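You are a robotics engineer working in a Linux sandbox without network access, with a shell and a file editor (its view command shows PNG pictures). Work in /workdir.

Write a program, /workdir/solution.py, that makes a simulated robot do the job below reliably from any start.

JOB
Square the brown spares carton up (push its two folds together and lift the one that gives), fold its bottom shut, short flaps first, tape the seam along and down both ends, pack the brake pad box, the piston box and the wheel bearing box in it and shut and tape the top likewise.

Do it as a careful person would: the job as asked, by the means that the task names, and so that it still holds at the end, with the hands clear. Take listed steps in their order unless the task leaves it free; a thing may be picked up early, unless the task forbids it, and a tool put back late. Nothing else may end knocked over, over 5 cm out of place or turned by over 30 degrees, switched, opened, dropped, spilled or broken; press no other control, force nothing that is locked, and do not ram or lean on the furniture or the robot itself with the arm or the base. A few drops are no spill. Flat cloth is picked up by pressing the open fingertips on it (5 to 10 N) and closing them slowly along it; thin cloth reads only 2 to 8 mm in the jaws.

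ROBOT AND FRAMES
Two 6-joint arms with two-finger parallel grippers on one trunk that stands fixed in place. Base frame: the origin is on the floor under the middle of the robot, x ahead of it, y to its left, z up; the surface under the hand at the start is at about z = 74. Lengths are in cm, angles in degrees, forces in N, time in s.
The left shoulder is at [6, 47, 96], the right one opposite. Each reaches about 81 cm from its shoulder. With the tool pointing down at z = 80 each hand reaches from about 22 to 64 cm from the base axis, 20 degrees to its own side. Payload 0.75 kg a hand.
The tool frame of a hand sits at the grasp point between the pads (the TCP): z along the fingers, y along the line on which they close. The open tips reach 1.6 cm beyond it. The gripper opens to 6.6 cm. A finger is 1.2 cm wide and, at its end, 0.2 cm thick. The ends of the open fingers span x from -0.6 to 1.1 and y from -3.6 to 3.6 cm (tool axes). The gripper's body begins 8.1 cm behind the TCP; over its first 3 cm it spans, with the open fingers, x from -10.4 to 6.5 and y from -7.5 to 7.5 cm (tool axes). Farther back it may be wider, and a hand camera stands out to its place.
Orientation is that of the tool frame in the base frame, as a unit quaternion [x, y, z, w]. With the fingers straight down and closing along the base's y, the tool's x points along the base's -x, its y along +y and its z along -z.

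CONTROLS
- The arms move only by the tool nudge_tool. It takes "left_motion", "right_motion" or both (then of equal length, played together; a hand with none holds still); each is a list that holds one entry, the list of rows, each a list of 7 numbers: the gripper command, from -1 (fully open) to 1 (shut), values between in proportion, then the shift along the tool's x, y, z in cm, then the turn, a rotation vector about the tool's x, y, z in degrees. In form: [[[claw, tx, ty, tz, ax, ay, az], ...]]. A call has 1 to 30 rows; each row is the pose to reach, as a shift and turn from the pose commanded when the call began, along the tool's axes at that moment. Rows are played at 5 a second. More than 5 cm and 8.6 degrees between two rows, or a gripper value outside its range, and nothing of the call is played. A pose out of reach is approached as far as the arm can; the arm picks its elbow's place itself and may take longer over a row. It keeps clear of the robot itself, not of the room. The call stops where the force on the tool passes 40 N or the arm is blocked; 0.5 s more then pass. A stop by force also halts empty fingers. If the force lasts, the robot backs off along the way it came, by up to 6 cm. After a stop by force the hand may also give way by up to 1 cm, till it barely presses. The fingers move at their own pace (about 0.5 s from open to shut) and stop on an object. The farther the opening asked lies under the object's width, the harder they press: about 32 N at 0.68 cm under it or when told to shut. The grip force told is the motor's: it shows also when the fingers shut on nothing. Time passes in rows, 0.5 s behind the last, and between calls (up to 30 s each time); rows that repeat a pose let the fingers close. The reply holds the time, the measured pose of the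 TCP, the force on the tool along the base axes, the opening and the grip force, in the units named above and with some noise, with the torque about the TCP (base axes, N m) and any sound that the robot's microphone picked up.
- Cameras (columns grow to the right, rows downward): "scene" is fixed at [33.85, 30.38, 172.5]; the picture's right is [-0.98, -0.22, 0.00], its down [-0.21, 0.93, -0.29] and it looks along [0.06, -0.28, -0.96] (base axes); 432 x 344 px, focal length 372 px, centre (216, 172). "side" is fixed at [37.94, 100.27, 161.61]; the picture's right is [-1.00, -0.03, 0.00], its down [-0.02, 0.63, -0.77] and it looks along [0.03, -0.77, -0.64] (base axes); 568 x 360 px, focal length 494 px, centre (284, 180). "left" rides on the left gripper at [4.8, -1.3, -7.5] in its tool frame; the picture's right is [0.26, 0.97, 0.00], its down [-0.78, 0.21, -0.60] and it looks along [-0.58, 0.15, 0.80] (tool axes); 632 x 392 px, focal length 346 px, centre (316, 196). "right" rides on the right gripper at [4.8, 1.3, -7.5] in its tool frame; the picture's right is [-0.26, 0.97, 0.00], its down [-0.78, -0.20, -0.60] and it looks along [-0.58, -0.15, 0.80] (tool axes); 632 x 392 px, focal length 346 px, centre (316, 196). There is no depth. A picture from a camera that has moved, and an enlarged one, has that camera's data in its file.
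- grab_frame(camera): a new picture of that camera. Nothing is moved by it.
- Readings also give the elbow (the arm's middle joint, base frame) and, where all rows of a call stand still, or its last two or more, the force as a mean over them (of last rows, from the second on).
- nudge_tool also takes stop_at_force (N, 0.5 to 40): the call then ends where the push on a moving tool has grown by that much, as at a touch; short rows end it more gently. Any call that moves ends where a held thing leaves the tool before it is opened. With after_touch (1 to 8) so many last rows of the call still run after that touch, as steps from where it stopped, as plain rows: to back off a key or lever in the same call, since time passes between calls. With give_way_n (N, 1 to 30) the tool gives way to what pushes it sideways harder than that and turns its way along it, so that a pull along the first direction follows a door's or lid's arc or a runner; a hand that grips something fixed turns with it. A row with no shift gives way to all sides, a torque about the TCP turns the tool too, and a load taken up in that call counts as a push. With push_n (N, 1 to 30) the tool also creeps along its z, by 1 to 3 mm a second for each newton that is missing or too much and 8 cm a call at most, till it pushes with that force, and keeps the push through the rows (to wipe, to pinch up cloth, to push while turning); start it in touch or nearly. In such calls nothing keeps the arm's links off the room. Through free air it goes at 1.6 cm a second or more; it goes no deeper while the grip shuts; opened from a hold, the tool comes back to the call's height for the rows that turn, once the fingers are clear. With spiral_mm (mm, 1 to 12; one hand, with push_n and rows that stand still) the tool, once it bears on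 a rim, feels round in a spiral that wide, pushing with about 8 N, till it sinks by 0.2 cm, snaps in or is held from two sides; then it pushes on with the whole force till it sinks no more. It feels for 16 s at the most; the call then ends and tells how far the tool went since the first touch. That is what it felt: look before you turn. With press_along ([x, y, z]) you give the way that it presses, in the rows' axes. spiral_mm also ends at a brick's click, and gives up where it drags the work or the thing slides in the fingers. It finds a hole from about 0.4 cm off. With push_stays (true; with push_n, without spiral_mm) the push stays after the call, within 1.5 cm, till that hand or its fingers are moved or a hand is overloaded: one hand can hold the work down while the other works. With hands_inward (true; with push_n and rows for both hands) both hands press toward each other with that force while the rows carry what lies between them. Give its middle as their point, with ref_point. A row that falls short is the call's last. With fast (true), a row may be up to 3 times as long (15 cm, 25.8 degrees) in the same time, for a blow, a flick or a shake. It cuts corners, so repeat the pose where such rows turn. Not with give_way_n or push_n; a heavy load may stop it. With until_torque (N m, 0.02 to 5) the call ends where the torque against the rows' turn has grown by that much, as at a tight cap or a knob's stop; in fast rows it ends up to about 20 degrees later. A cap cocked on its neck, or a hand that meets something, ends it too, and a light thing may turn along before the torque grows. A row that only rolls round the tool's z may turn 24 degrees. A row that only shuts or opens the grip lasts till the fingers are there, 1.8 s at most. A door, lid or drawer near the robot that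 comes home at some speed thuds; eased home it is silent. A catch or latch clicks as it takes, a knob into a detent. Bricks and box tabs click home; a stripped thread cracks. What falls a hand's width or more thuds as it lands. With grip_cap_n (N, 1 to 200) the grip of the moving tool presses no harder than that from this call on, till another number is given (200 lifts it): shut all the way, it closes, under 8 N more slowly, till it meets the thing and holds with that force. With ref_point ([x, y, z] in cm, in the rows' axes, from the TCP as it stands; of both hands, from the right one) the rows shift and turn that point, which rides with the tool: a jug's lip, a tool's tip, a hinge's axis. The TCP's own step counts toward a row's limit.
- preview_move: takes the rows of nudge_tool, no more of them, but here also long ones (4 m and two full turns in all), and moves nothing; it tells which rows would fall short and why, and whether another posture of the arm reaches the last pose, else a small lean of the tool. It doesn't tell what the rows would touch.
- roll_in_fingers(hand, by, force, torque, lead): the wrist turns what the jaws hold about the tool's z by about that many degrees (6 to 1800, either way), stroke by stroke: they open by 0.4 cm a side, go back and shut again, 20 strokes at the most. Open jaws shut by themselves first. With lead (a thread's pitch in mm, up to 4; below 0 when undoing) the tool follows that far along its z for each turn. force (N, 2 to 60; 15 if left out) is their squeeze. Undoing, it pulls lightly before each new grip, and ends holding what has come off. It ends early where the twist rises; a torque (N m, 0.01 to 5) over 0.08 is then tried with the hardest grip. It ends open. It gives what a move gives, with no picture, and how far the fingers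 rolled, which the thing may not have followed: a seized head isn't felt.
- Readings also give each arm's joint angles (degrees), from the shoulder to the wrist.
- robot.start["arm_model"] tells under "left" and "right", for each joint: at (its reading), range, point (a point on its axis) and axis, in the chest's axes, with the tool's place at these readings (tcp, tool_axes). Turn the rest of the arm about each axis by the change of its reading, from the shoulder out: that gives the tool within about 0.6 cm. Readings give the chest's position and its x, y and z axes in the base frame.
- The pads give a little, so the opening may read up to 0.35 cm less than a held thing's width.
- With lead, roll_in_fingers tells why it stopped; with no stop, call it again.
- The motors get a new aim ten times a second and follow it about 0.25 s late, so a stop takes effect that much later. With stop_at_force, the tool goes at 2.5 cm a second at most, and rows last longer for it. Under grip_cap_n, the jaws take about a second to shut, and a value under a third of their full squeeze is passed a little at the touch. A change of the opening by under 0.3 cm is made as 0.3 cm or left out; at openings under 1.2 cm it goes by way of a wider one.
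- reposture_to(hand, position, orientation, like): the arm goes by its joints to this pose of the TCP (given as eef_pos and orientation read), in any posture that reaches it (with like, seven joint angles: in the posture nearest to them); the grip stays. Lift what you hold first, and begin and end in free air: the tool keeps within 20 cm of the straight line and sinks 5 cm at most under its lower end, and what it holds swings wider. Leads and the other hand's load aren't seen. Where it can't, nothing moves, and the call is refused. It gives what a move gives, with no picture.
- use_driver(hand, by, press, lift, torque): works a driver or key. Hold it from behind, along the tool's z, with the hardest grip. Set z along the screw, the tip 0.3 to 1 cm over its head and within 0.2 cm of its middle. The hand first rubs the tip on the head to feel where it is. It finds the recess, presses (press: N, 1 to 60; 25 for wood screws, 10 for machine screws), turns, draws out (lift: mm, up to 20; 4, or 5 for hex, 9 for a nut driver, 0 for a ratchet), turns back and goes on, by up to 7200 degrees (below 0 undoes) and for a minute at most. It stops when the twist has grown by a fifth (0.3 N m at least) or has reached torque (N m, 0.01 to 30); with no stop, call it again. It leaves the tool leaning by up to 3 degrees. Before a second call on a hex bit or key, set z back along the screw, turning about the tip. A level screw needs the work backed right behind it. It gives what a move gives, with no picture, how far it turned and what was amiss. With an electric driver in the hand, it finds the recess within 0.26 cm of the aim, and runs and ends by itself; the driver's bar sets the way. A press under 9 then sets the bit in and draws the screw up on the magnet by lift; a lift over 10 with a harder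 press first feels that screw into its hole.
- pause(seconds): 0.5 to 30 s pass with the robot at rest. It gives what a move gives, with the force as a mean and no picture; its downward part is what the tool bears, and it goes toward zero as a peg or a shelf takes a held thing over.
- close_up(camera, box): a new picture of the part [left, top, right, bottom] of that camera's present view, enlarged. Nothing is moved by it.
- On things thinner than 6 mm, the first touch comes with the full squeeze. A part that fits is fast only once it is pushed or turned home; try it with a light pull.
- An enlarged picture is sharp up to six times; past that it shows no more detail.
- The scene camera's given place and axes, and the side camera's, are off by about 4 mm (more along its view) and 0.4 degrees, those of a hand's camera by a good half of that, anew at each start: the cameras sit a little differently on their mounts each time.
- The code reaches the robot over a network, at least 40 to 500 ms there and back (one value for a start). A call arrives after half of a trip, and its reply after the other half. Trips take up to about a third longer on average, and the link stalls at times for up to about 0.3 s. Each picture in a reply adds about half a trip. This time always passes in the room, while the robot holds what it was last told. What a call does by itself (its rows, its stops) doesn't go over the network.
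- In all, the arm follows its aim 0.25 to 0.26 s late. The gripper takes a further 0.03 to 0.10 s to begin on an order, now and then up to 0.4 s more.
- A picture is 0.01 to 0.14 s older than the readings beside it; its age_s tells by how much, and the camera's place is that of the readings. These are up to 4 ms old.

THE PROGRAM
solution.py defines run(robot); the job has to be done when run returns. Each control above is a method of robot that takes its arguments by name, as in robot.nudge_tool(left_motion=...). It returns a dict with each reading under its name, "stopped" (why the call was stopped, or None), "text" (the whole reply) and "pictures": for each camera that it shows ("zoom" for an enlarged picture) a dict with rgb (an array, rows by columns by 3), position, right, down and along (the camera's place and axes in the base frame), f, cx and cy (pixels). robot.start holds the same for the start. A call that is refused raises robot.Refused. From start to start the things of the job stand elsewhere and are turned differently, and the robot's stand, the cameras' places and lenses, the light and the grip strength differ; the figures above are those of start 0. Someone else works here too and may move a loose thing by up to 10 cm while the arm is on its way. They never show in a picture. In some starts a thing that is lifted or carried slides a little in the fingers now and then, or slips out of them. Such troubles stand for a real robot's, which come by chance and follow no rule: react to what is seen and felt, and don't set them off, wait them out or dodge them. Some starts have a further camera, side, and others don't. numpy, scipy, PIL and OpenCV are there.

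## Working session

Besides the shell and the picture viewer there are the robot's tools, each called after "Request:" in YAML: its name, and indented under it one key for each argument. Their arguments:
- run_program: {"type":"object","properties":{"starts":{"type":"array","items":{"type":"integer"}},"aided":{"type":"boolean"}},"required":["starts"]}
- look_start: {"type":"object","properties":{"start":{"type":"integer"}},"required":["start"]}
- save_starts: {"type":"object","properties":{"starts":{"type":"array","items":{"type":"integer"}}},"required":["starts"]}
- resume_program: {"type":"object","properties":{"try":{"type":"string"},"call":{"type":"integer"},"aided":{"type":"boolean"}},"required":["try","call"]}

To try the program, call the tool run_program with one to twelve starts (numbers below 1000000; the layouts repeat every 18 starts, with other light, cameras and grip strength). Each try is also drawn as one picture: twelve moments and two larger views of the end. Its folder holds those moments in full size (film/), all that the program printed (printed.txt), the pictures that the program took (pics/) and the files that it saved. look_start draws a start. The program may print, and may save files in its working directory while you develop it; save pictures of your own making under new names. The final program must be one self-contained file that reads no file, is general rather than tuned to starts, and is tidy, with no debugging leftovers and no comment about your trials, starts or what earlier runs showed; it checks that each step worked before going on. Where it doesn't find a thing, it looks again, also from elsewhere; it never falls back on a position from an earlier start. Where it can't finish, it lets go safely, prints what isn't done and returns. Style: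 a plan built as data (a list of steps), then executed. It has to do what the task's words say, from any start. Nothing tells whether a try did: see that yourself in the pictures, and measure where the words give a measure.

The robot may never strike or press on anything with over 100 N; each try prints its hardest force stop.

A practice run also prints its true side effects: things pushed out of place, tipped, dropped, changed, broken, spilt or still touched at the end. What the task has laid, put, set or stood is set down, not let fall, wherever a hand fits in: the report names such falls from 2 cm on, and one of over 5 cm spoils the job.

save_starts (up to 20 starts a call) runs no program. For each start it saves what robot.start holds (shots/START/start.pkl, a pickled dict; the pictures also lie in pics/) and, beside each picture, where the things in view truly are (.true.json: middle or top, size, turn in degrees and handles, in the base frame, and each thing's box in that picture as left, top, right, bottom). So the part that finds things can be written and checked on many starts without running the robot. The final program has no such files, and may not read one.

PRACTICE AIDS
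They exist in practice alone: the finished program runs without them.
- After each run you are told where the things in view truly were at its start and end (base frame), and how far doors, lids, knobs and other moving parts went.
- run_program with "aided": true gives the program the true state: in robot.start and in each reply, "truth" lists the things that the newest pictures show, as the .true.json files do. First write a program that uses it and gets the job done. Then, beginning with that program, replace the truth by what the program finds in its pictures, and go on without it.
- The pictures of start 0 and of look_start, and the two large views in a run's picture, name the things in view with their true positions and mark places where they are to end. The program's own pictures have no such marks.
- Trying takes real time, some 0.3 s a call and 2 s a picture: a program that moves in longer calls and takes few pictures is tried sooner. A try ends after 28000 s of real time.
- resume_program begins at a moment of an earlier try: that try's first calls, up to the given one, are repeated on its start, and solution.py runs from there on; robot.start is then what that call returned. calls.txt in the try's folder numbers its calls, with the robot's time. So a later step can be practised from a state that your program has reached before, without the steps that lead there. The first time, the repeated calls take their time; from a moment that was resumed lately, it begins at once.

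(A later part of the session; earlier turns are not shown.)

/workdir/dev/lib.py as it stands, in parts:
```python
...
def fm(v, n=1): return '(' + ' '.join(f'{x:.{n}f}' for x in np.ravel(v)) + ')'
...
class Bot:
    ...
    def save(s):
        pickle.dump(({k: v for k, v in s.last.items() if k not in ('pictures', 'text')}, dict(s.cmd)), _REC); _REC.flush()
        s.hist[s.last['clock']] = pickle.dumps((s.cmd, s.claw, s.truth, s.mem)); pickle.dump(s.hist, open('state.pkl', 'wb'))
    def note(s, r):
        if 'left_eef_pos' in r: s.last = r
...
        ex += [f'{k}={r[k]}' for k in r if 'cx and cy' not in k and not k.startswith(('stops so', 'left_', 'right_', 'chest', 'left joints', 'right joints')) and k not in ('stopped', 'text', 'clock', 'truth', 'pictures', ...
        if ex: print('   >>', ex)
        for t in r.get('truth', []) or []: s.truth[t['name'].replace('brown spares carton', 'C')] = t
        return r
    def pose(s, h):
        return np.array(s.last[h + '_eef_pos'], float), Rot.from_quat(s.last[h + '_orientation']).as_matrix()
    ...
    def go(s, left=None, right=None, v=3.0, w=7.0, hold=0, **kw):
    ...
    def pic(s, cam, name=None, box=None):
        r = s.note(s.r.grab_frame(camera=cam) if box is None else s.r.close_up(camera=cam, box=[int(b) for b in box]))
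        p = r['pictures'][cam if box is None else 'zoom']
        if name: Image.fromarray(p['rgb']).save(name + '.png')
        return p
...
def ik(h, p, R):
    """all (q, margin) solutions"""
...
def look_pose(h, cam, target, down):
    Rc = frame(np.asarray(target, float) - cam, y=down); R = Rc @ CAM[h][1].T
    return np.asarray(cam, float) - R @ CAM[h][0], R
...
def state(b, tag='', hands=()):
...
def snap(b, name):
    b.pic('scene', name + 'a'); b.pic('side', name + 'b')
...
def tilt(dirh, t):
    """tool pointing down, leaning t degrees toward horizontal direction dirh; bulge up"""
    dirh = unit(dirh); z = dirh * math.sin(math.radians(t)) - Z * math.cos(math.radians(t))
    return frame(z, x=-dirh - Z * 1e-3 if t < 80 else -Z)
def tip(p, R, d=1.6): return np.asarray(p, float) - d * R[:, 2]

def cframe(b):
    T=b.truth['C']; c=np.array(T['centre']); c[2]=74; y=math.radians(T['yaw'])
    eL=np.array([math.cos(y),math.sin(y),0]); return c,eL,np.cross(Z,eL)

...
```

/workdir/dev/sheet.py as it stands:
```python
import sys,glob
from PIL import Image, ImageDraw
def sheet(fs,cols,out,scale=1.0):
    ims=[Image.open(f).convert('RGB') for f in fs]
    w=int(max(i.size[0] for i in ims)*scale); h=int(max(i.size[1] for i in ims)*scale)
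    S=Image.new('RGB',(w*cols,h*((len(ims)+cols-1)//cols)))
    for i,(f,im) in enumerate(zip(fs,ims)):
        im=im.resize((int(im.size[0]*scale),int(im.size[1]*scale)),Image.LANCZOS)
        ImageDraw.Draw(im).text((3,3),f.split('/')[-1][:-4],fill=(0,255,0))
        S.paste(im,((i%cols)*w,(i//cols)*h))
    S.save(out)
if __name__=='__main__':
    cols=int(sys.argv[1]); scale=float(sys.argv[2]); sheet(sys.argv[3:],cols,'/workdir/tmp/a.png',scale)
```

```bash
cd /workdir && ls dev runs && cat dev/lib.py
```

```text
dev:
e01.py
e02.py
e03.py
e04.py
e05.py
e06.py
e07.py
e08.py
last.sh
lib.py
mk.sh
sheet.py

runs:
002_start1
003_start3
004_start14
005_start14
006_start0
007_start0
008_start0
009_start0
010_start0
011_start0
012_start0
013_start0
014_start0
015_start0
import json, math, time, pickle, glob, os
import numpy as np
from scipy.spatial.transform import Rotation as Rot, Slerp
from PIL import Image
np.set_printoptions(precision=2, suppress=True, linewidth=160)

_LOG = open('log.txt', 'w'); _REC = open('rec.pkl', 'wb')
def print(*a): _LOG.write(' '.join(str(x) for x in a) + '\n'); _LOG.flush()
def fm(v, n=1): return '(' + ' '.join(f'{x:.{n}f}' for x in np.ravel(v)) + ')'
def unit(v):
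    v = np.asarray(v, float); return v / np.linalg.norm(v)
def frame(z, y=None, x=None):
    z = unit(z)
    if y is not None:
        y = np.asarray(y, float); y = unit(y - z * (y @ z)); x = np.cross(y, z)
    else:
        x = np.asarray(x, float); x = unit(x - z * (x @ z)); y = np.cross(z, x)
    return np.column_stack([x, y, z])
def rot(axis, deg):
    return Rot.from_rotvec(unit(axis) * math.radians(deg)).as_matrix()
def rotvec(R):
    return np.degrees(Rot.from_matrix(R).as_rotvec())
DOWN = frame([0, 0, -1], y=[0, 1, 0])

FROM = None
class Stop(Exception): pass
class Bot:
    def __init__(s, robot):
        s.r = robot; s.last = robot.start; s.cmd = {}; s.claw = {}; s.truth = {}
        s.note(robot.start)
        for h in ('left', 'right'):
            s.cmd[h] = s.pose(h); s.claw[h] = -1.0 if s.last[h + '_gripper_width'] > 6.4 else 1.0
        s.hist = {}; s.mem = {}
        if FROM:
            s.hist = pickle.load(open(f'/workdir/runs/{FROM}/state.pkl', 'rb')); t = robot.start['clock']
            k = min(s.hist, key=lambda x: abs(x - t)); s.cmd, s.claw, tr, s.mem = pickle.loads(s.hist[k]); s.truth = {**tr, **s.truth}
            s.hist = {a: v for a, v in s.hist.items() if a <= k}; print('resumed', t, k)
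    def save(s):
        pickle.dump(({k: v for k, v in s.last.items() if k not in ('pictures', 'text')}, dict(s.cmd)), _REC); _REC.flush()
        s.hist[s.last['clock']] = pickle.dumps((s.cmd, s.claw, s.truth, s.mem)); pickle.dump(s.hist, open('state.pkl', 'wb'))
    def note(s, r):
        if 'left_eef_pos' in r: s.last = r
        ex = [l for l in r['text'].split('\n') if l.split(':')[0] not in r and 'cx and cy' not in l and l.strip()]
        ex += [f'{k}={r[k]}' for k in r if 'cx and cy' not in k and not k.startswith(('stops so', 'left_', 'right_', 'chest', 'left joints', 'right joints')) and k not in ('stopped', 'text', 'clock', 'truth', 'pictures', 'arm_model', 'taken')]
        if ex: print('   >>', ex)
        for t in r.get('truth', []) or []: s.truth[t['name'].replace('brown spares carton', 'C')] = t
        return r
    def pose(s, h):
        return np.array(s.last[h + '_eef_pos'], float), Rot.from_quat(s.last[h + '_orientation']).as_matrix()
    def force(s, h): return np.array(s.last[h + '_contact_force'])
    def interp(s, h, way, v, w):
        p0, R0 = s.cmd[h]; c0 = s.claw[h]; out = []
        for wp in way:
            p1 = p0 if wp[0] is None else np.asarray(wp[0], float)
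            R1 = R0 if len(wp) < 2 or wp[1] is None else wp[1]
            c1 = c0 if len(wp) < 3 or wp[2] is None else wp[2]
            out.append((p0, R0, p1, R1, c1, max(1, math.ceil(max(np.linalg.norm(p1 - p0) / v, np.linalg.norm(rotvec(R0.T @ R1)) / w)))))
            p0, R0, c0 = p1, R1, c1
        return out
    def go(s, left=None, right=None, v=3.0, w=7.0, hold=0, **kw):
        ways = {h: x for h, x in (('left', left), ('right', right)) if x is not None}
        segs = {h: s.interp(h, x, v, w) for h, x in ways.items()}
        n = max(len(x) for x in segs.values()); rows = {h: [] for h in ways}
        for i in range(n):
            k = max(sg[i][5] for sg in segs.values() if i < len(sg))
            for h, sg in segs.items():
                if i >= len(sg): rows[h] += [rows[h][-1]] * k; continue
                p0, R0, p1, R1, c, _ = sg[i]; rv = Rot.from_matrix(R0.T @ R1).as_rotvec()
                for j in range(1, k + 1):
                    rows[h].append((p0 + (p1 - p0) * j / k, R0 @ Rot.from_rotvec(rv * j / k).as_matrix(), c))
        for h in rows: rows[h] += [rows[h][-1]] * hold
        return s.play(rows, **kw)
    def play(s, rows, **kw):
        n = len(next(iter(rows.values())))
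        for h, rs in rows.items():
            q = joints(s.last, h)
            for i, (p, R, c) in enumerate(rs):
                q = near_ik(h, p, R, q)
                if q is None or margin(q) < 0.5:
                    print('UNREACHABLE', h, i, fm(p), q); raise Stop()
        for a in range(0, n, 30):
            args = {}
            for h, rs in rows.items():
                p0, R0 = s.cmd[h]
                args[h + '_motion'] = [[[float(c), *map(float, R0.T @ (p - p0)), *map(float, rotvec(R0.T @ R))] for p, R, c in rs[a:a + 30]]]
            r = s.note(s.r.nudge_tool(**args, **kw))
            for h, rs in rows.items():
                p, R, c = rs[a:a + 30][-1]; s.cmd[h] = (p, R); s.claw[h] = c
            if r['stopped']:
                for h in rows: s.cmd[h] = s.pose(h)
                s.save(); return r
            s.save()

        return r
    def show(s, tag='', hands=('left', 'right')):
        o = f"[{s.last['clock']:.1f}] {tag}"
        for h in hands:
            p, R = s.pose(h); pc, Rc = s.cmd[h]
            o += f" | {h[0]} p{fm(p)} e{fm(p - pc)} a{np.linalg.norm(rotvec(R @ Rc.T)):.1f} F{fm(s.last.get(h + '_mean force', s.force(h)), 0)} w{s.last[h + '_gripper_width']}"
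        print(o)
    def pic(s, cam, name=None, box=None):
        r = s.note(s.r.grab_frame(camera=cam) if box is None else s.r.close_up(camera=cam, box=[int(b) for b in box]))
        p = r['pictures'][cam if box is None else 'zoom']
        if name: Image.fromarray(p['rgb']).save(name + '.png')
        return p
    def jump(s, h, p, R, flip=None):
        q0 = joints(s.last, h); c = [(q, m) for q, m in ik(h, p, R) if m > 1 and (flip is None or (q[4] < 0) == flip)]
        if not c: print('NO IK', h, fm(p), ik(h, p, R)); raise Stop()
        q = min(c, key=lambda x: np.abs(x[0] - q0).sum())[0]
        s.note(s.r.reposture_to(hand=h, position=[float(x) for x in p], orientation=[float(x) for x in Rot.from_matrix(R).as_quat()], like=[float(x) for x in (*q[:2], 0, *q[2:])]))
        s.cmd[h] = (np.asarray(p, float), R); s.save()
def project(p, X):
    d = np.asarray(X, float) - p['position']; z = d @ p['along']
    return np.stack([p['cx'] + p['f'] * (d @ p['right']) / z, p['cy'] + p['f'] * (d @ p['down']) / z], -1)

# ---------------------------------------------------------------- kinematics
SH = {'left': np.array([6., 47, 96]), 'right': np.array([6., -47, 96])}
LIM = np.array([[-175, 175], [-104, 70], [2, 178], [-175, 175], [-105, 126], [-175, 175.]])
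def Ry(d): return rot([0, 1, 0], d)
def Rz(d): return rot([0, 0, 1], d)
def Rx(d): return rot([1, 0, 0], d)
def fk(h, q):
    sg = -1 if h == 'left' else 1
    R = Rz(sg * q[0]) @ Ry(q[1]); e = SH[h] + R @ [6, 0, 30]
    R = R @ Ry(q[2]); w = e + R @ [0, 0, 30]
    R = R @ Rz(sg * q[3]) @ Ry(q[4]) @ Rz(sg * q[5])
    return w + R @ [0, 0, 20], R, e, w
def ik(h, p, R):
    """all (q, margin) solutions"""
    sg = -1 if h == 'left' else 1
    w = np.asarray(p) - 20 * R[:, 2] - SH[h]; r = math.hypot(w[0], w[1]); d = np.linalg.norm(w); a = math.hypot(6, 30)
    if d > a + 30 - 1e-3: return []
    q0 = math.degrees(math.atan2(w[1], w[0]))
    bend = math.degrees(math.acos((d * d - a * a - 900) / (60 * a)))
    up = math.degrees(math.atan2(r, w[2]) - math.acos((d * d + a * a - 900) / (2 * a * d)))
    q1 = up - 11.31; q2 = bend + 11.31
    M = (Rz(q0) @ Ry(q1 + q2)).T @ R; out = []
    for s in (1, -1):
        q4 = s * math.acos(np.clip(M[2, 2], -1, 1))
        q3 = math.atan2(s * M[1, 2], s * M[0, 2]); q5 = math.atan2(s * M[2, 1], -s * M[2, 0])
        q = np.array([sg * q0, q1, q2, sg * math.degrees(q3), math.degrees(q4), sg * math.degrees(q5)])
        out.append((q, float(np.min(np.minimum(q - LIM[:, 0], LIM[:, 1] - q)))))
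    return out
def margin(q): return float(np.min(np.minimum(q - LIM[:, 0], LIM[:, 1] - q)))
def near_ik(h, p, R, q0):
    c = [q0 + (q - q0 + 180) % 360 - 180 for q, m in ik(h, p, R)]
    return min(c, key=lambda q: np.abs(q - q0).sum()) if c else None
def joints(r, h):
    q = list(r[h + '_joint angles']); return np.array(q[:2] + q[3:])
CAM = {'left': (np.array([4.8, -1.3, -7.5]), frame([-0.58, 0.15, 0.80], x=[0.26, 0.97, 0])),
       'right': (np.array([4.8, 1.3, -7.5]), frame([-0.58, -0.15, 0.80], x=[-0.26, 0.97, 0]))}
def look_pose(h, cam, target, down):
    Rc = frame(np.asarray(target, float) - cam, y=down); R = Rc @ CAM[h][1].T
    return np.asarray(cam, float) - R @ CAM[h][0], R
def zoom_on(b, cam, X, half, name=None, ref=None):
    p = ref or b.pic(cam); u, v = project(p, X); d = (np.asarray(X) - p['position']) @ p['along']; r = half * p['f'] / d
    H, W = p['rgb'].shape[:2]; rw = r * W / H
    return b.pic(cam, name, [max(0, u - rw), max(0, v - r), min(W, u + rw), min(H, v + r)])

def state(b, tag='', hands=()):
    T = b.truth; o = f'[{b.last["clock"]:.1f}] {tag} '
    if 'C' in T: o += f"C{fm(T['C']['centre'])} y{T['C']['yaw']:.0f} t{T['C']['tilt']} "
    o += 'W' + fm([T['C ' + k]['now'] for k in ('left wall', 'right wall') if 'C ' + k in T], 0)
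    for e in ('bottom', 'top'):
        o += ' ' + e[:3] + 'lrfb' + fm([T.get(f'C {k} {e} flap', {'now': np.nan})['now'] for k in ('left', 'right', 'front', 'back')], 0)
    for h in hands:
        h = {'l': 'left', 'r': 'right'}[h]; p, R = b.pose(h)
        o += f" |{h[0]}{fm(p)} e{fm(p - b.cmd[h][0])} F{fm(b.last.get(h + '_mean force', b.force(h)), 0)}"
    print(o.replace('-0 ', '0 ').replace('-0)', '0)').replace('lrfb', ''))
def snap(b, name):
    b.pic('scene', name + 'a'); b.pic('side', name + 'b')
Z = np.array([0, 0, 1.])
def tilt(dirh, t):
    """tool pointing down, leaning t degrees toward horizontal direction dirh; bulge up"""
    dirh = unit(dirh); z = dirh * math.sin(math.radians(t)) - Z * math.cos(math.radians(t))
    return frame(z, x=-dirh - Z * 1e-3 if t < 80 else -Z)
def tip(p, R, d=1.6): return np.asarray(p, float) - d * R[:, 2]

def cframe(b):
    T=b.truth['C']; c=np.array(T['centre']); c[2]=74; y=math.radians(T['yaw'])
    eL=np.array([math.cos(y),math.sin(y),0]); return c,eL,np.cross(Z,eL)

def run(robot):
    try: main(Bot(robot))
    except Stop: print('stopped')
def jac(h, q):
    """6x6: TCP velocity (m) and spin per rad"""
    p, R = fk(h, q)[:2]; J = np.zeros((6, 6))
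    for i in range(6):
        d = np.array(q, float); d[i] += 0.01; p2, R2 = fk(h, d)[:2]
        J[:3, i] = (p2 - p) / 100 / math.radians(0.01); J[3:, i] = rotvec(R2 @ R.T) / 0.01
    return J
def records(f):
    out = []; F = open(f, 'rb')
    while True:
        try: out.append(pickle.load(F))
        except EOFError: return out
```

View /workdir/start0/pics/000_scene.png

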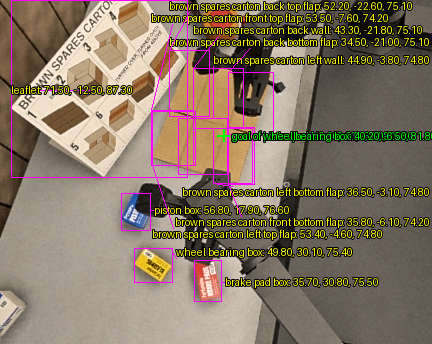

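View /workdir/start0/pics/000_side.png

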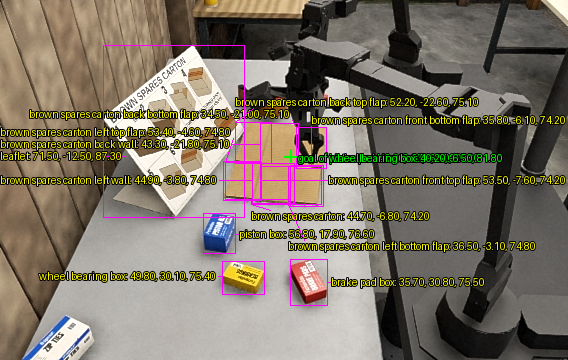

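```bash
cd /workdir && cat dev/e05.py dev/e08.py; cat dev/mk.sh dev/last.sh; cat runs/015_start0/log.txt; python3 -c "
import json
d=json.load(open('shots/0/pics/000_scene.true.json'))
for t in (d if isinstance(d,list) else d.get('things',d)): print(t)
" | cut -c1-400
```

```text
def drag0(b):
    c,eL,eH=cframe(b)
    R=tilt([1,1,0],15); m=c+7.5*eL
    p=tip(m+4*Z,R)
    b.go(right=[(p,R)],left=[([36,30,105],None)],hold=1)
    r=b.go(right=[(p-5*Z,R)],v=0.4,stop_at_force=8)
    p=b.pose('right')[0]
    b.go(right=[(p+[0,0,-1.0],R),(p+[-3,8,-1.2],R)],v=1,hold=2)
    b.go(right=[(p+[-3,8,8],R)],hold=0); b.pic('side'); b.pic('right'); b.show(); state(b)
def run(robot):
    b=Bot(robot); drag0(b)
    c,eL,eH=cframe(b)
    A=c-10.5*eL; B=c+10.5*eL; C=B+15*eL
    RL=tilt(eL,48); RR=tilt(-eL,5)
    pl=tip(A-1.5*eL+0.7*Z,RL); pr=tip(C+2.5*eL+0.0*Z,RR)
    b.go(left=[(pl+6*Z,RL)],right=[(pr+6*Z,RR)],hold=2); b.show()
    b.go(left=[(pl,RL)],right=[(pr,RR)],v=1,hold=3); b.show(); state(b)
    b.go(left=[(pl+1.5*eL,RL)],right=[(pr-2*eL,RR)],v=0.5,hold=3); b.show(); state(b)
    b.go(right=[(pr-3.2*eL,RR)],v=0.5,hold=3); b.show(); state(b); snap(b,'s2')
    for a in (5,10,20,30,45,60,75,90,100):
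        r=math.radians(a); q=B+14.3*(math.cos(r)*eL+math.sin(r)*Z)-0.2*Z
        b.go(right=[(tip(q,RR),RR)],v=1,hold=2); b.show(str(a)); state(b)
        if a in (20,45,100): snap(b,f's3_{a:03d}')
    b.go(right=[(tip(q+10*eL,RR),RR)],v=1,hold=2); b.show(); state(b)
    b.note(robot.pause(seconds=5)); state(b); snap(b,'s4')
FROM='009_start0'
def main(b):
  b.go(left=[(b.cmd['left'][0]+[0,2,4],None,1)],right=[(b.cmd['right'][0]+[0,-2,4],None,1)],hold=2)
  for tl,tr in ((24,48),(24,15),(18,40)):
    c,eL,eH=cframe(b)
    A=c-10.5*eL; B=c+10.5*eL; C=B+15*eL
    RL=tilt(eL,tl); RR=tilt(-eL,tr)
    pl=tip(A-2*eL-0.2*Z,RL)-RL[:,0]; pr=tip(C+2*eL-0.4*Z,RR)-RR[:,0]
    b.go(left=[(pl+3*Z,RL)],right=[(pr+3*Z,RR)],hold=0)
    b.go(left=[(pl,RL)],right=[(pr,RR)],v=1,hold=2); state(b,f'== {tl} {tr}','lr')
    dl=eL+[-0.4,0,0]; dr=-eL+[-0.15,0,0]
    for d in (2,3,4):
        b.go(left=[(pl+d*dl,RL)],right=[(pr+d*dr,RR)],v=0.5,hold=3); state(b,d,'lr')
    b.pic('right',f's{tl}_{tr}r'); b.pic('left',f's{tl}_{tr}l')
    for h in (1.5,2.2,3):
        b.go(right=[(pr+d*dr+h*Z,RR)],v=0.3,hold=3); state(b,h,'lr')
    if b.truth['C left wall']['now']>3: break
    b.go(right=[(pr+d*dr,RR)],v=0.5)
    b.go(left=[(pl,RL),(pl+3*Z,RL)],right=[(pr,RR),(pr+3*Z,RR)],v=1)
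#!/bin/bash
cd /workdir; cat dev/lib.py "$@" > solution.py; python3 -m py_compile solution.py && echo ok
#!/bin/bash
# last.sh cols scale glob : log + sheet of newest run
cd /workdir; R=$(ls -d runs/* | sort -t/ -k2 -n | tail -1); cut -c1-220 $R/log.txt; [ -n "$3" ] && python3 dev/sheet.py $1 $2 $R/$3; true
resumed 21.4 21.4
[27.3] == 24 48 C(42.8 0.1 74.2) y-93 t0 W(2 2) bot(0 nan 0 0) top(0 0 0 0) |l(43.3 12.4 75.7) e(-0.2 0.1 -0.0) F(-5 4 6) |r(41.1 -27.6 75.8) e(-0.3 0.3 0.4) F(-3 -1 3)
[29.8] 2 C(42.8 0.3 74.2) y-93 t0 W(2 2) bot(0 nan 0 0) top(0 0 0 0) |l(43.4 11.5 75.7) e(0.9 1.2 -0.0) F(-3 7 7) |r(41.0 -25.8 75.8) e(-0.2 0.0 0.4) F(-2 -1 3)
[31.9] 3 C(42.9 0.2 74.2) y-93 t0 W(2 2) bot(0 nan 0 0) top(0 0 0 0) |l(43.5 11.1 75.7) e(1.4 1.8 0.0) F(-5 13 10) |r(41.4 -25.9 75.8) e(0.3 -1.0 0.3) F(-5 -10 8)
[34.0] 4 C(43.4 0.1 74.2) y-92 t0 W(2 2) bot(0 nan 0 0) top(0 0 0 0) |l(43.9 11.0 75.7) e(2.2 2.7 0.0) F(-7 17 13) |r(41.9 -25.9 75.8) e(1.0 -2.1 0.3) F(-6 -14 10)
[37.9] 1.5 C(43.4 0.0 74.2) y-92 t0 W(2 2) bot(0 0 0 0) top(0 0 0 0) |l(43.9 10.8 75.7) e(2.3 2.5 0.0) F(-3 13 10) |r(41.8 -25.6 76.4) e(0.9 -1.7 -0.5) F(2 -8 -3)
[40.0] 2.2 C(42.7 -2.3 74.2) y-89 t0 W(2 2) bot(0 0 0 0) top(0 0 0 0) |l(42.1 8.8 75.7) e(0.5 0.4 0.0) F(-3 5 7) |r(40.7 -23.7 77.2) e(-0.2 0.2 -0.4) F(3 1 -4)
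[42.0] 3 C(42.7 -2.3 74.2) y-89 t0 W(2 2) bot(0 0 0 0) top(0 0 0 0) |l(42.1 8.7 75.7) e(0.5 0.4 0.0) F(-3 6 7) |r(40.8 -23.7 78.0) e(-0.2 0.2 -0.4) F(4 1 -4)
[50.5] == 24 15 C(42.7 -2.3 74.2) y-89 t0 W(2 2) bot(0 0 0 0) top(0 0 0 0) |l(42.4 9.8 75.7) e(-0.1 -0.1 0.0) F(-3 4 5) |r(42.9 -29.3 75.7) e(-0.3 -0.1 0.3) F(-2 -1 2)
[53.0] 2 C(42.9 -2.0 74.3) y-89 t0 W(2 2) bot(0 0 0 0) top(0 0 0 0) |l(42.7 8.9 75.7) e(0.9 1.0 0.0) F(-5 8 8) |r(42.8 -28.0 75.6) e(-0.1 -0.7 0.2) F(-3 -6 2)
[55.1] 3 C(43.2 -2.1 74.3) y-89 t0 W(2 2) bot(0 0 0 0) top(0 0 0 0) |l(43.0 8.8 75.7) e(1.6 1.8 0.0) F(-7 14 11) |r(43.0 -28.1 75.5) e(0.4 -1.8 0.1) F(-5 -12 3)
[57.2] 4 C(43.4 -2.2 74.3) y-90 t0 W(2 2) bot(0 0 0 0) top(0 0 0 0) |l(43.3 8.7 75.7) e(2.4 2.7 0.0) F(-8 20 15) |r(43.3 -28.1 75.5) e(0.8 -2.9 0.1) F(-8 -16 8)
[61.0] 1.5 C(43.4 -2.2 74.3) y-90 t0 W(2 2) bot(0 0 0 0) top(0 0 0 0) |l(43.4 8.6 75.7) e(2.4 2.7 0.1) F(-5 17 13) |r(43.0 -28.2 75.8) e(0.5 -2.9 -1.1) F(0 -12 -4)
[63.1] 2.2 C(43.4 -2.3 74.5) y-90 t2 W(2 2) bot(0 0 0 0) top(0 0 0 0) |l(43.4 8.6 75.7) e(2.4 2.7 0.1) F(-5 17 13) |r(43.0 -28.2 76.5) e(0.4 -2.9 -1.1) F(0 -12 -4)
[65.3] 3 C(43.5 -2.3 74.8) y-90 t3 W(2 2) bot(0 0 0 0) top(0 0 0 0) |l(43.4 8.6 75.7) e(2.5 2.6 0.1) F(-4 17 12) |r(43.0 -28.2 77.3) e(0.5 -2.9 -1.1) F(0 -12 -4)
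[73.4] == 18 40 C(43.2 -2.3 74.2) y-88 t0 W(2 2) bot(0 0 0 0) top(0 0 0 0) |l(42.7 9.9 75.7) e(-0.1 0.1 0.0) F(-4 5 8) |r(44.2 -29.1 77.2) e(0.0 1.0 1.7) F(-9 1 25)
[75.9] 2 C(43.2 -2.3 74.2) y-88 t0 W(2 2) bot(0 0 0 0) top(0 0 0 0) |l(43.0 8.7 75.7) e(1.0 1.0 0.1) F(-4 8 8) |r(44.8 -28.7 77.1) e(1.0 -0.7 1.6) F(-7 -6 25)
[78.0] 3 C(42.6 -3.5 74.2) y-88 t0 W(2 2) bot(0 0 0 0) top(0 0 0 0) |l(42.2 7.2 75.7) e(0.6 0.4 0.1) F(-3 5 6) |r(43.8 -26.5 76.7) e(0.2 0.6 1.2) F(-5 -3 20)
[80.1] 4 C(42.5 -3.9 74.2) y-88 t0 W(2 2) bot(0 0 0 0) top(0 0 0 0) |l(42.2 6.7 75.7) e(0.9 1.0 0.1) F(-6 10 9) |r(43.9 -26.2 76.6) e(0.5 -0.2 1.1) F(-4 -4 15)
[84.0] 1.5 C(42.5 -4.2 74.2) y-88 t0 W(2 2) bot(0 0 0 0) top(0 0 0 0) |l(42.2 6.5 75.7) e(0.9 0.7 0.1) F(-2 5 6) |r(43.5 -26.2 76.6) e(0.1 -0.1 -0.4) F(4 1 -3)
[86.1] 2.2 C(42.4 -4.4 74.2) y-88 t0 W(2 2) bot(0 0 0 0) top(0 0 0 0) |l(42.0 6.3 75.7) e(0.7 0.5 0.1) F(-1 4 5) |r(43.4 -26.1 77.1) e(-0.1 -0.0 -0.6) F(4 1 -4)
[88.2] 3 C(42.3 -4.5 74.2) y-88 t0 W(2 2) bot(0 0 0 0) top(0 0 0 0) |l(42.0 6.2 75.7) e(0.7 0.5 0.1) F(-1 4 5) |r(43.4 -26.0 78.0) e(-0.1 0.0 -0.4) F(4 1 -4)
{'name': 'brown spares carton', 'centre': [44.7, -6.8, 74.2], 'size': [21.0, 10.1, 0.4], 'yaw': -95.0, 'tilt': 0, 'foot_top_z': [74.0, 74.3]}
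{'name': 'brake pad box', 'centre': [35.7, 30.8, 75.5], 'size': [9.0, 5.0, 3.0], 'yaw': -66.0, 'tilt': 0, 'foot_top_z': [74.0, 77.0], 'box': [194, 260, 221, 301]}
{'name': 'brown spares carton inside', 'top': [40.2, -6.5, 81.8], 'size': [19.8, 13.8], 'yaw': -95.0}
{'name': 'piston box', 'centre': [56.8, 17.9, 76.6], 'size': [7.5, 5.4, 5.2], 'yaw': -100.0, 'tilt': 0, 'foot_top_z': [74.0, 79.2], 'box': [121, 193, 150, 230]}
{'name': 'wheel bearing box', 'centre': [49.8, 30.1, 75.4], 'size': [8.0, 4.6, 2.8], 'yaw': -20.0, 'tilt': 0, 'foot_top_z': [74.0, 76.8], 'box': [134, 248, 172, 282]}
{'name': 'brown spares carton left bottom flap', 'centre': [36.5, -3.1, 74.8], 'handles': [[33.3, -5.2, 74.9]], 'moves': 'turns', 'axis': [-0.09, -1.0, 0.03], 'pivot': [40.3, -3.4, 74.8], 'now': 0.0, 'shut_open': [90.0, 0.0], 'box': [213, 128, 252, 183]}
{'name': 'brown spares carton front bottom flap', 'centre': [35.8, -6.1, 74.2], 'handles': [[33.1, -2.4, 74.2]], 'moves': 'turns', 'axis': [0.09, 1.0, 0.0], 'pivot': [39.6, -6.4, 74.2], 'now': 0.0, 'shut_open': [90.0, 0.0], 'box': [228, 127, 254, 184]}
{'name': 'brown spares carton left wall', 'centre': [44.9, -3.8, 74.8], 'moves': 'turns', 'axis': [-1.0, 0.09, 0.0], 'pivot': [44.3, -11.3, 74.9], 'now': 2.0, 'shut_open': [90.0, 0.0], 'box': [178, 118, 227, 174]}
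{'name': 'brown spares carton back bottom flap', 'centre': [34.5, -21.0, 75.1], 'handles': [[31.2, -24.1, 75.1]], 'moves': 'turns', 'axis': [-0.09, -1.0, 0.0], 'pivot': [38.3, -21.3, 75.1], 'now': 0.0, 'shut_open': [90.0, 0.0], 'box': [228, 72, 273, 134]}
{'name': 'brown spares carton back wall', 'centre': [43.3, -21.8, 75.1], 'moves': 'turns', 'axis': [-1.0, 0.09, 0.0], 'pivot': [42.4, -32.2, 74.9], 'now': 178.0, 'shut_open': [90.0, 0.0], 'box': [193, 68, 243, 128]}
{'name': 'brown spares carton left top flap', 'centre': [53.4, -4.6, 74.8], 'handles': [[56.3, -4.9, 74.8]], 'moves': 'turns', 'axis': [0.09, 1.0, -0.03], 'pivot': [49.6, -4.3, 74.8], 'now': 0.0, 'shut_open': [90.0, 0.0], 'box': [152, 111, 195, 165]}
{'name': 'brown spares carton front top flap', 'centre': [53.5, -7.6, 74.2], 'handles': [[56.5, -7.9, 74.2]], 'moves': 'turns', 'axis': [-0.09, -1.0, 0.0], 'pivot': [49.7, -7.3, 74.2], 'now': 0.0, 'shut_open': [90.0, 0.0], 'box': [151, 110, 193, 165]}
{'name': 'brown spares carton back top flap', 'centre': [52.2, -22.6, 75.1], 'handles': [[55.2, -22.8, 75.1]], 'moves': 'turns', 'axis': [0.09, 1.0, 0.0], 'pivot': [48.4, -22.2, 75.1], 'now': 0.0, 'shut_open': [90.0, 0.0], 'box': [169, 50, 209, 116]}
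{'name': 'leaflet', 'centre': [71.5, -12.5, 87.3], 'size': [42.0, 19.3, 26.5], 'yaw': -109.0, 'tilt': 0, 'foot_top_z': [74.0, 100.5], 'box': [11, 0, 187, 177]}
```

```bash
cd /workdir && ls runs/0*/ | head -150 | tr '\n' ' '; cat dev/e03.py dev/e04.py | head -80
```

```text
runs/002_start1/: pics  runs/003_start3/: calls.txt film film.png pics printed.txt solution.py z_gun.png z_leaf1.png z_leaf2.png z_leaf3.png z_leaf4.png  runs/004_start14/: calls.txt film film.png g1.png g2.png g3.png g4.png g5.png pics printed.txt solution.py  runs/005_start14/: calls.txt film film.png g1.png g2.png g3.png g4.png g5.png g6.png pics printed.txt solution.py  runs/006_start0/: calls.txt film film.png pics printed.txt s0a.png s0b.png s1a.png s1b.png s1l.png s1r.png s2a.png s2b.png s3_020a.png s3_020b.png s3_045a.png s3_045b.png s3_100a.png s3_100b.png s4a.png s4b.png solution.py  runs/007_start0/: calls.txt film film.png pics printed.txt s0a.png s0b.png s1a.png s1b.png s1l.png s1r.png s2a.png s2b.png s3_020a.png s3_020b.png s3_045a.png s3_045b.png s3_100a.png s3_100b.png s4a.png s4b.png solution.py  runs/008_start0/: calls.txt film film.png log.txt pics printed.txt s0a.png s0b.png s1a.png s1b.png s1l.png s1r.png s2a.png s2b.png s3_020a.png s3_020b.png s3_045a.png s3_045b.png s3_100a.png s3_100b.png s4a.png s4b.png solution.py  runs/009_start0/: calls.txt film film.png log.txt pics printed.txt s2a.png s2b.png s3_020a.png s3_020b.png s3_045a.png s3_045b.png s3_100a.png s3_100b.png s4a.png s4b.png solution.py state.pkl  runs/010_start0/: calls.txt film film.png log.txt pics printed.txt s2a.png s2b.png s3_020a.png s3_020b.png s3_045a.png s3_045b.png s3_100a.png def run(robot):
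    b=Bot(robot); T=b.truth['C']; c=np.array(T['centre']); c[2]=74; y=math.radians(T['yaw'])
    eL=np.array([math.cos(y),math.sin(y),0]); eH=np.cross(Z,eL)
    A=c-10.5*eL; B=c+10.5*eL; C=B+15*eL
    RL=tilt(eL,45); RR=tilt(-eL,45)
    pl=tip(A-1.5*eL+0.7*Z,RL); pr=tip(C+2*eL+0.7*Z,RR)
    print(ik('left',pl,RL),ik('right',pr,RR))
    b.go(left=[(pl+6*Z,RL)],right=[(pr+6*Z,RR)],hold=2); b.show(); snap(b,'s0')
    b.go(left=[(pl,RL)],right=[(pr,RR)],v=1,hold=3); b.show(); state(b); snap(b,'s1')
    b.pic('left','s1l'); b.pic('right','s1r')
    b.go(left=[(pl+1.5*eL,RL)],right=[(pr-2*eL,RR)],v=0.5,hold=3); b.show(); state(b)
    b.go(right=[(pr-3*eL,RR)],v=0.5,hold=3); b.show(); state(b); snap(b,'s2')
    for a in (10,20,30,45,60,75,90,100):
        r=math.radians(a); q=B+14*(math.cos(r)*eL+math.sin(r)*Z)+0.3*Z
        b.go(right=[(tip(q,RR),RR)],v=1,hold=2); b.show(str(a)); state(b)
        if a in (20,45,100): snap(b,f's3_{a:03d}')
    b.go(right=[(tip(q+10*eL,RR),RR)],v=1,hold=2); b.show(); state(b)
    b.note(robot.pause(seconds=5)); state(b); snap(b,'s4')
def run(robot):
    b=Bot(robot); c,eL,eH=cframe(b)
    # drag
    R=tilt([1,1,0],15); m=c+7.5*eL
    p=tip(m+4*Z,R)
    b.go(right=[(p,R)],left=[([36,30,105],None)],hold=1); b.show()
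    r=b.go(right=[(p-5*Z,R)],v=0.4,stop_at_force=8); b.show(); state(b)
    p=b.pose('right')[0]
    b.go(right=[(p+[0,0,-1.0],R)],v=1,hold=2); b.show(); state(b)
    b.go(right=[(p+[-3,9,-1.2],R)],v=1,hold=2); b.show(); state(b)
    b.go(right=[(p+[-3,9,8],R)],hold=0); b.show(); state(b); snap(b,'s0')
    c,eL,eH=cframe(b)
    A=c-10.5*eL; B=c+10.5*eL; C=B+15*eL
    RL=tilt(eL,45); RR=tilt(-eL,45)
    pl=tip(A-1.5*eL+0.5*Z,RL); pr=tip(C+2*eL+0.5*Z,RR)
    b.go(left=[(pl+6*Z,RL)],right=[(pr+6*Z,RR)],hold=2); b.show()
    b.go(left=[(pl,RL)],right=[(pr,RR)],v=1,hold=3); b.show(); state(b); snap(b,'s1')
    b.pic('left','s1l'); b.pic('right','s1r')
    b.go(left=[(pl+1.5*eL,RL)],right=[(pr-2*eL,RR)],v=0.5,hold=3); b.show(); state(b)
    b.go(right=[(pr-3*eL,RR)],v=0.5,hold=3); b.show(); state(b); snap(b,'s2')
    for a in (10,20,30,45,60,75,90,100):
        r=math.radians(a); q=B+14*(math.cos(r)*eL+math.sin(r)*Z)+0.3*Z
        b.go(right=[(tip(q,RR),RR)],v=1,hold=2); b.show(str(a)); state(b)
        if a in (20,45,100): snap(b,f's3_{a:03d}')
    b.go(right=[(tip(q+10*eL,RR),RR)],v=1,hold=2); b.show(); state(b)
    b.note(robot.pause(seconds=5)); state(b); snap(b,'s4')
```

```bash
cd /workdir && cat > dev/e09.py <<'EOF'
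FROM='009_start0'
def main(b):
    b.go(left=[(b.cmd['left'][0]+[0,2,4],None,1)],right=[(b.cmd['right'][0]+[0,-2,4],None,1)],hold=2)
    c,eL,eH=cframe(b)
    A=c-10.5*eL; B=c+10.5*eL; C=B+15*eL
    # look at the folds
    for nm,h,P in (('A','left',A),('C','right',C)):
        X=P-5*eH+0.5*Z
        for k,cam in enumerate((X-14*eH+7*Z+(2 if nm=='C' else -2)*eL,)):
            for dn in ([0,0,-1],eL,-eL,[0,0,1]):
                p,R=look_pose(h,cam,X,dn)
                low=min((p+R@np.array(v))[2] for v in ([0,3.6,1.7],[0,-3.6,1.7],[0,7.5,-7],[0,-7.5,-7],[-11.4,2.5,-9],[-11.4,-2.5,-9],[-11.4,0,-13],[6.2,0,-8]))
                print(nm,dn,fm(p),fm(R[:,2],2),round(low,1),[(fm(q,0),round(m)) for q,m in ik(h,p,R)])
    tl,tr=22,40
    RL=tilt(eL,tl); RR=tilt(-eL,tr)
    pl=tip(A-2*eL-0.2*Z,RL)-RL[:,0]; pr=tip(C+2*eL-0.3*Z,RR)-RR[:,0]
    b.go(left=[(pl+3*Z,RL)],right=[(pr+3*Z,RR)],hold=0)
    b.go(left=[(pl,RL)],right=[(pr,RR)],v=1,hold=2); state(b,f'== {tl} {tr}','lr')
    b.go(left=[(pl+1.5*eL,RL)],right=[(pr-1.5*eL,RR)],v=0.5,hold=2); state(b,'','lr')
    for F in (15,22,30):
        mid=(b.pose('left')[0]+b.pose('right')[0])/2
        ref=b.cmd['right'][1].T@(mid-b.pose('right')[0])
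        row=[[[1,0,0,0,0,0,0]]*15]
        r=b.note(b.r.nudge_tool(left_motion=row,right_motion=row,push_n=F,hands_inward=True,ref_point=[float(x) for x in ref]))
        print(r['text']); state(b,F,'lr'); b.save()
    snap(b,'s'); b.pic('left','sl'); b.pic('right','sr')
EOF
dev/mk.sh dev/e09.py
```

```text
ok
```

Request:
resume_program:
  try: "009_start0"
  call: 9
  aided: true

```text
start 0: the program ran to its end; ended at 42 s after 11 calls; force stops 0; side effects: spares carton is still touched; spares carton back is still touched; spares carton left is still touched; picture: runs/016_start0/film.png
truly, at the start (base frame, cm): brown spares carton middle [44.7, -6.8, 74.2], turned -95.0 degrees; brake pad box middle [35.7, 30.8, 75.5], turned -66.0 degrees; brown spares carton inside top [40.2, -6.5, 81.8], turned -95.0 degrees; piston box middle [56.8, 17.9, 76.6], turned -100.0 degrees; wheel bearing box middle [49.8, 30.1, 75.4], turned -20.0 degrees; brown spares carton left bottom flap middle [36.5, -3.1, 74.8], turned to 0.0 degrees (shut 90.0, open 0.0); brown spares carton front bottom flap middle [35.8, -6.1, 74.2], turned to 0.0 degrees (shut 90.0, open 0.0); brown spares carton left wall middle [44.9, -3.8, 74.8], turned to 2.0 degrees (shut 90.0, open 0.0); brown spares carton back bottom flap middle [34.5, -21.0, 75.1], turned to 0.0 degrees (shut 90.0, open 0.0); brown spares carton back wall middle [43.3, -21.8, 75.1], turned to 178.0 degrees (shut 90.0, open 0.0); brown spares carton left top flap middle [53.4, -4.6, 74.8], turned to 0.0 degrees (shut 90.0, open 0.0); brown spares carton front top flap middle [53.5, -7.6, 74.2], turned to 0.0 degrees (shut 90.0, open 0.0); brown spares carton back top flap middle [52.2, -22.6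, 75.1], turned to 0.0 degrees (shut 90.0, open 0.0); leaflet middle [71.5, -12.5, 87.3], turned -109.0 degrees
truly, at the end (base frame, cm): brown spares carton middle [46.1, -0.1, 74.2], turned -93.0 degrees; brake pad box middle [35.7, 30.8, 75.5], turned -66.0 degrees; brown spares carton inside top [41.6, 0.2, 81.9], turned -93.0 degrees; piston box middle [56.8, 17.9, 76.6], turned -100.0 degrees; wheel bearing box middle [49.8, 30.1, 75.4], turned -20.0 degrees; brown spares carton left wall middle [46.2, 2.9, 74.9], turned to 2.0 degrees (shut 90.0, open 0.0); brown spares carton right wall middle [45.0, -18.0, 74.4], turned to 2.0 degrees (shut 90.0, open 0.0); brown spares carton left top flap middle [54.7, 2.5, 74.9], turned to 0.0 degrees (shut 90.0, open 0.0); brown spares carton back wall middle [45.2, -15.0, 75.1], turned to 178.0 degrees (shut 90.0, open 0.0); brown spares carton right top flap middle [53.5, -18.5, 74.4], turned to -0.0 degrees (shut 90.0, open 0.0); brown spares carton left bottom flap middle [37.8, 3.4, 74.9], turned to 0.0 degrees (shut 90.0, open 0.0); brown spares carton right bottom flap middle [36.6, -17.5, 74.4], turned to -0.0 degrees (shut 90.0, open 0.0); brown spares carton front top flap middle [54.9, -0.6, 74.2], turned to 0.0 degrees (shut 90.0, open 0.0); brown spares carton back top flap middle [54.1, -15.5, 75.1], turned to -0.5 degrees (shut 90.0, open 0.0); brown spares carton front bottom flap middle [37.2, 0.5, 74.2], turned to 0.0 degrees (shut 90.0, open 0.0); brown spares carton back bottom flap middle [36.3, -14.5, 75.1], turned to 0.0 degrees (shut 90.0, open 0.0)
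truly, parts that move: brown spares carton left bottom flap turns from 90 (shut) to 0 (open) degrees: 0 at the start, 0 to 0 on the way, 0 at the end; brown spares carton front bottom flap turns from 90 (shut) to 0 (open) degrees: 0 at the start, 0 to 0 on the way, 0 at the end; brown spares carton left wall turns from 90 (shut) to 0 (open) degrees: 2 at the start, 2 to 2 on the way, 2 at the end; brown spares carton back bottom flap turns from 90 (shut) to 0 (open) degrees: 0 at the start, 0 to 0 on the way, 0 at the end; brown spares carton back wall turns from 90 (shut) to 0 (open) degrees: 178 at the start, 178 to 178 on the way, 178 at the end; brown spares carton left top flap turns from 90 (shut) to 0 (open) degrees: 0 at the start, 0 to 0 on the way, 0 at the end; brown spares carton front top flap turns from 90 (shut) to 0 (open) degrees: 0 at the start, 0 to 0 on the way, 0 at the end; brown spares carton back top flap turns from 90 (shut) to 0 (open) degrees: 0 at the start, -0.5 to 0 on the way, -0.5 at the end
```

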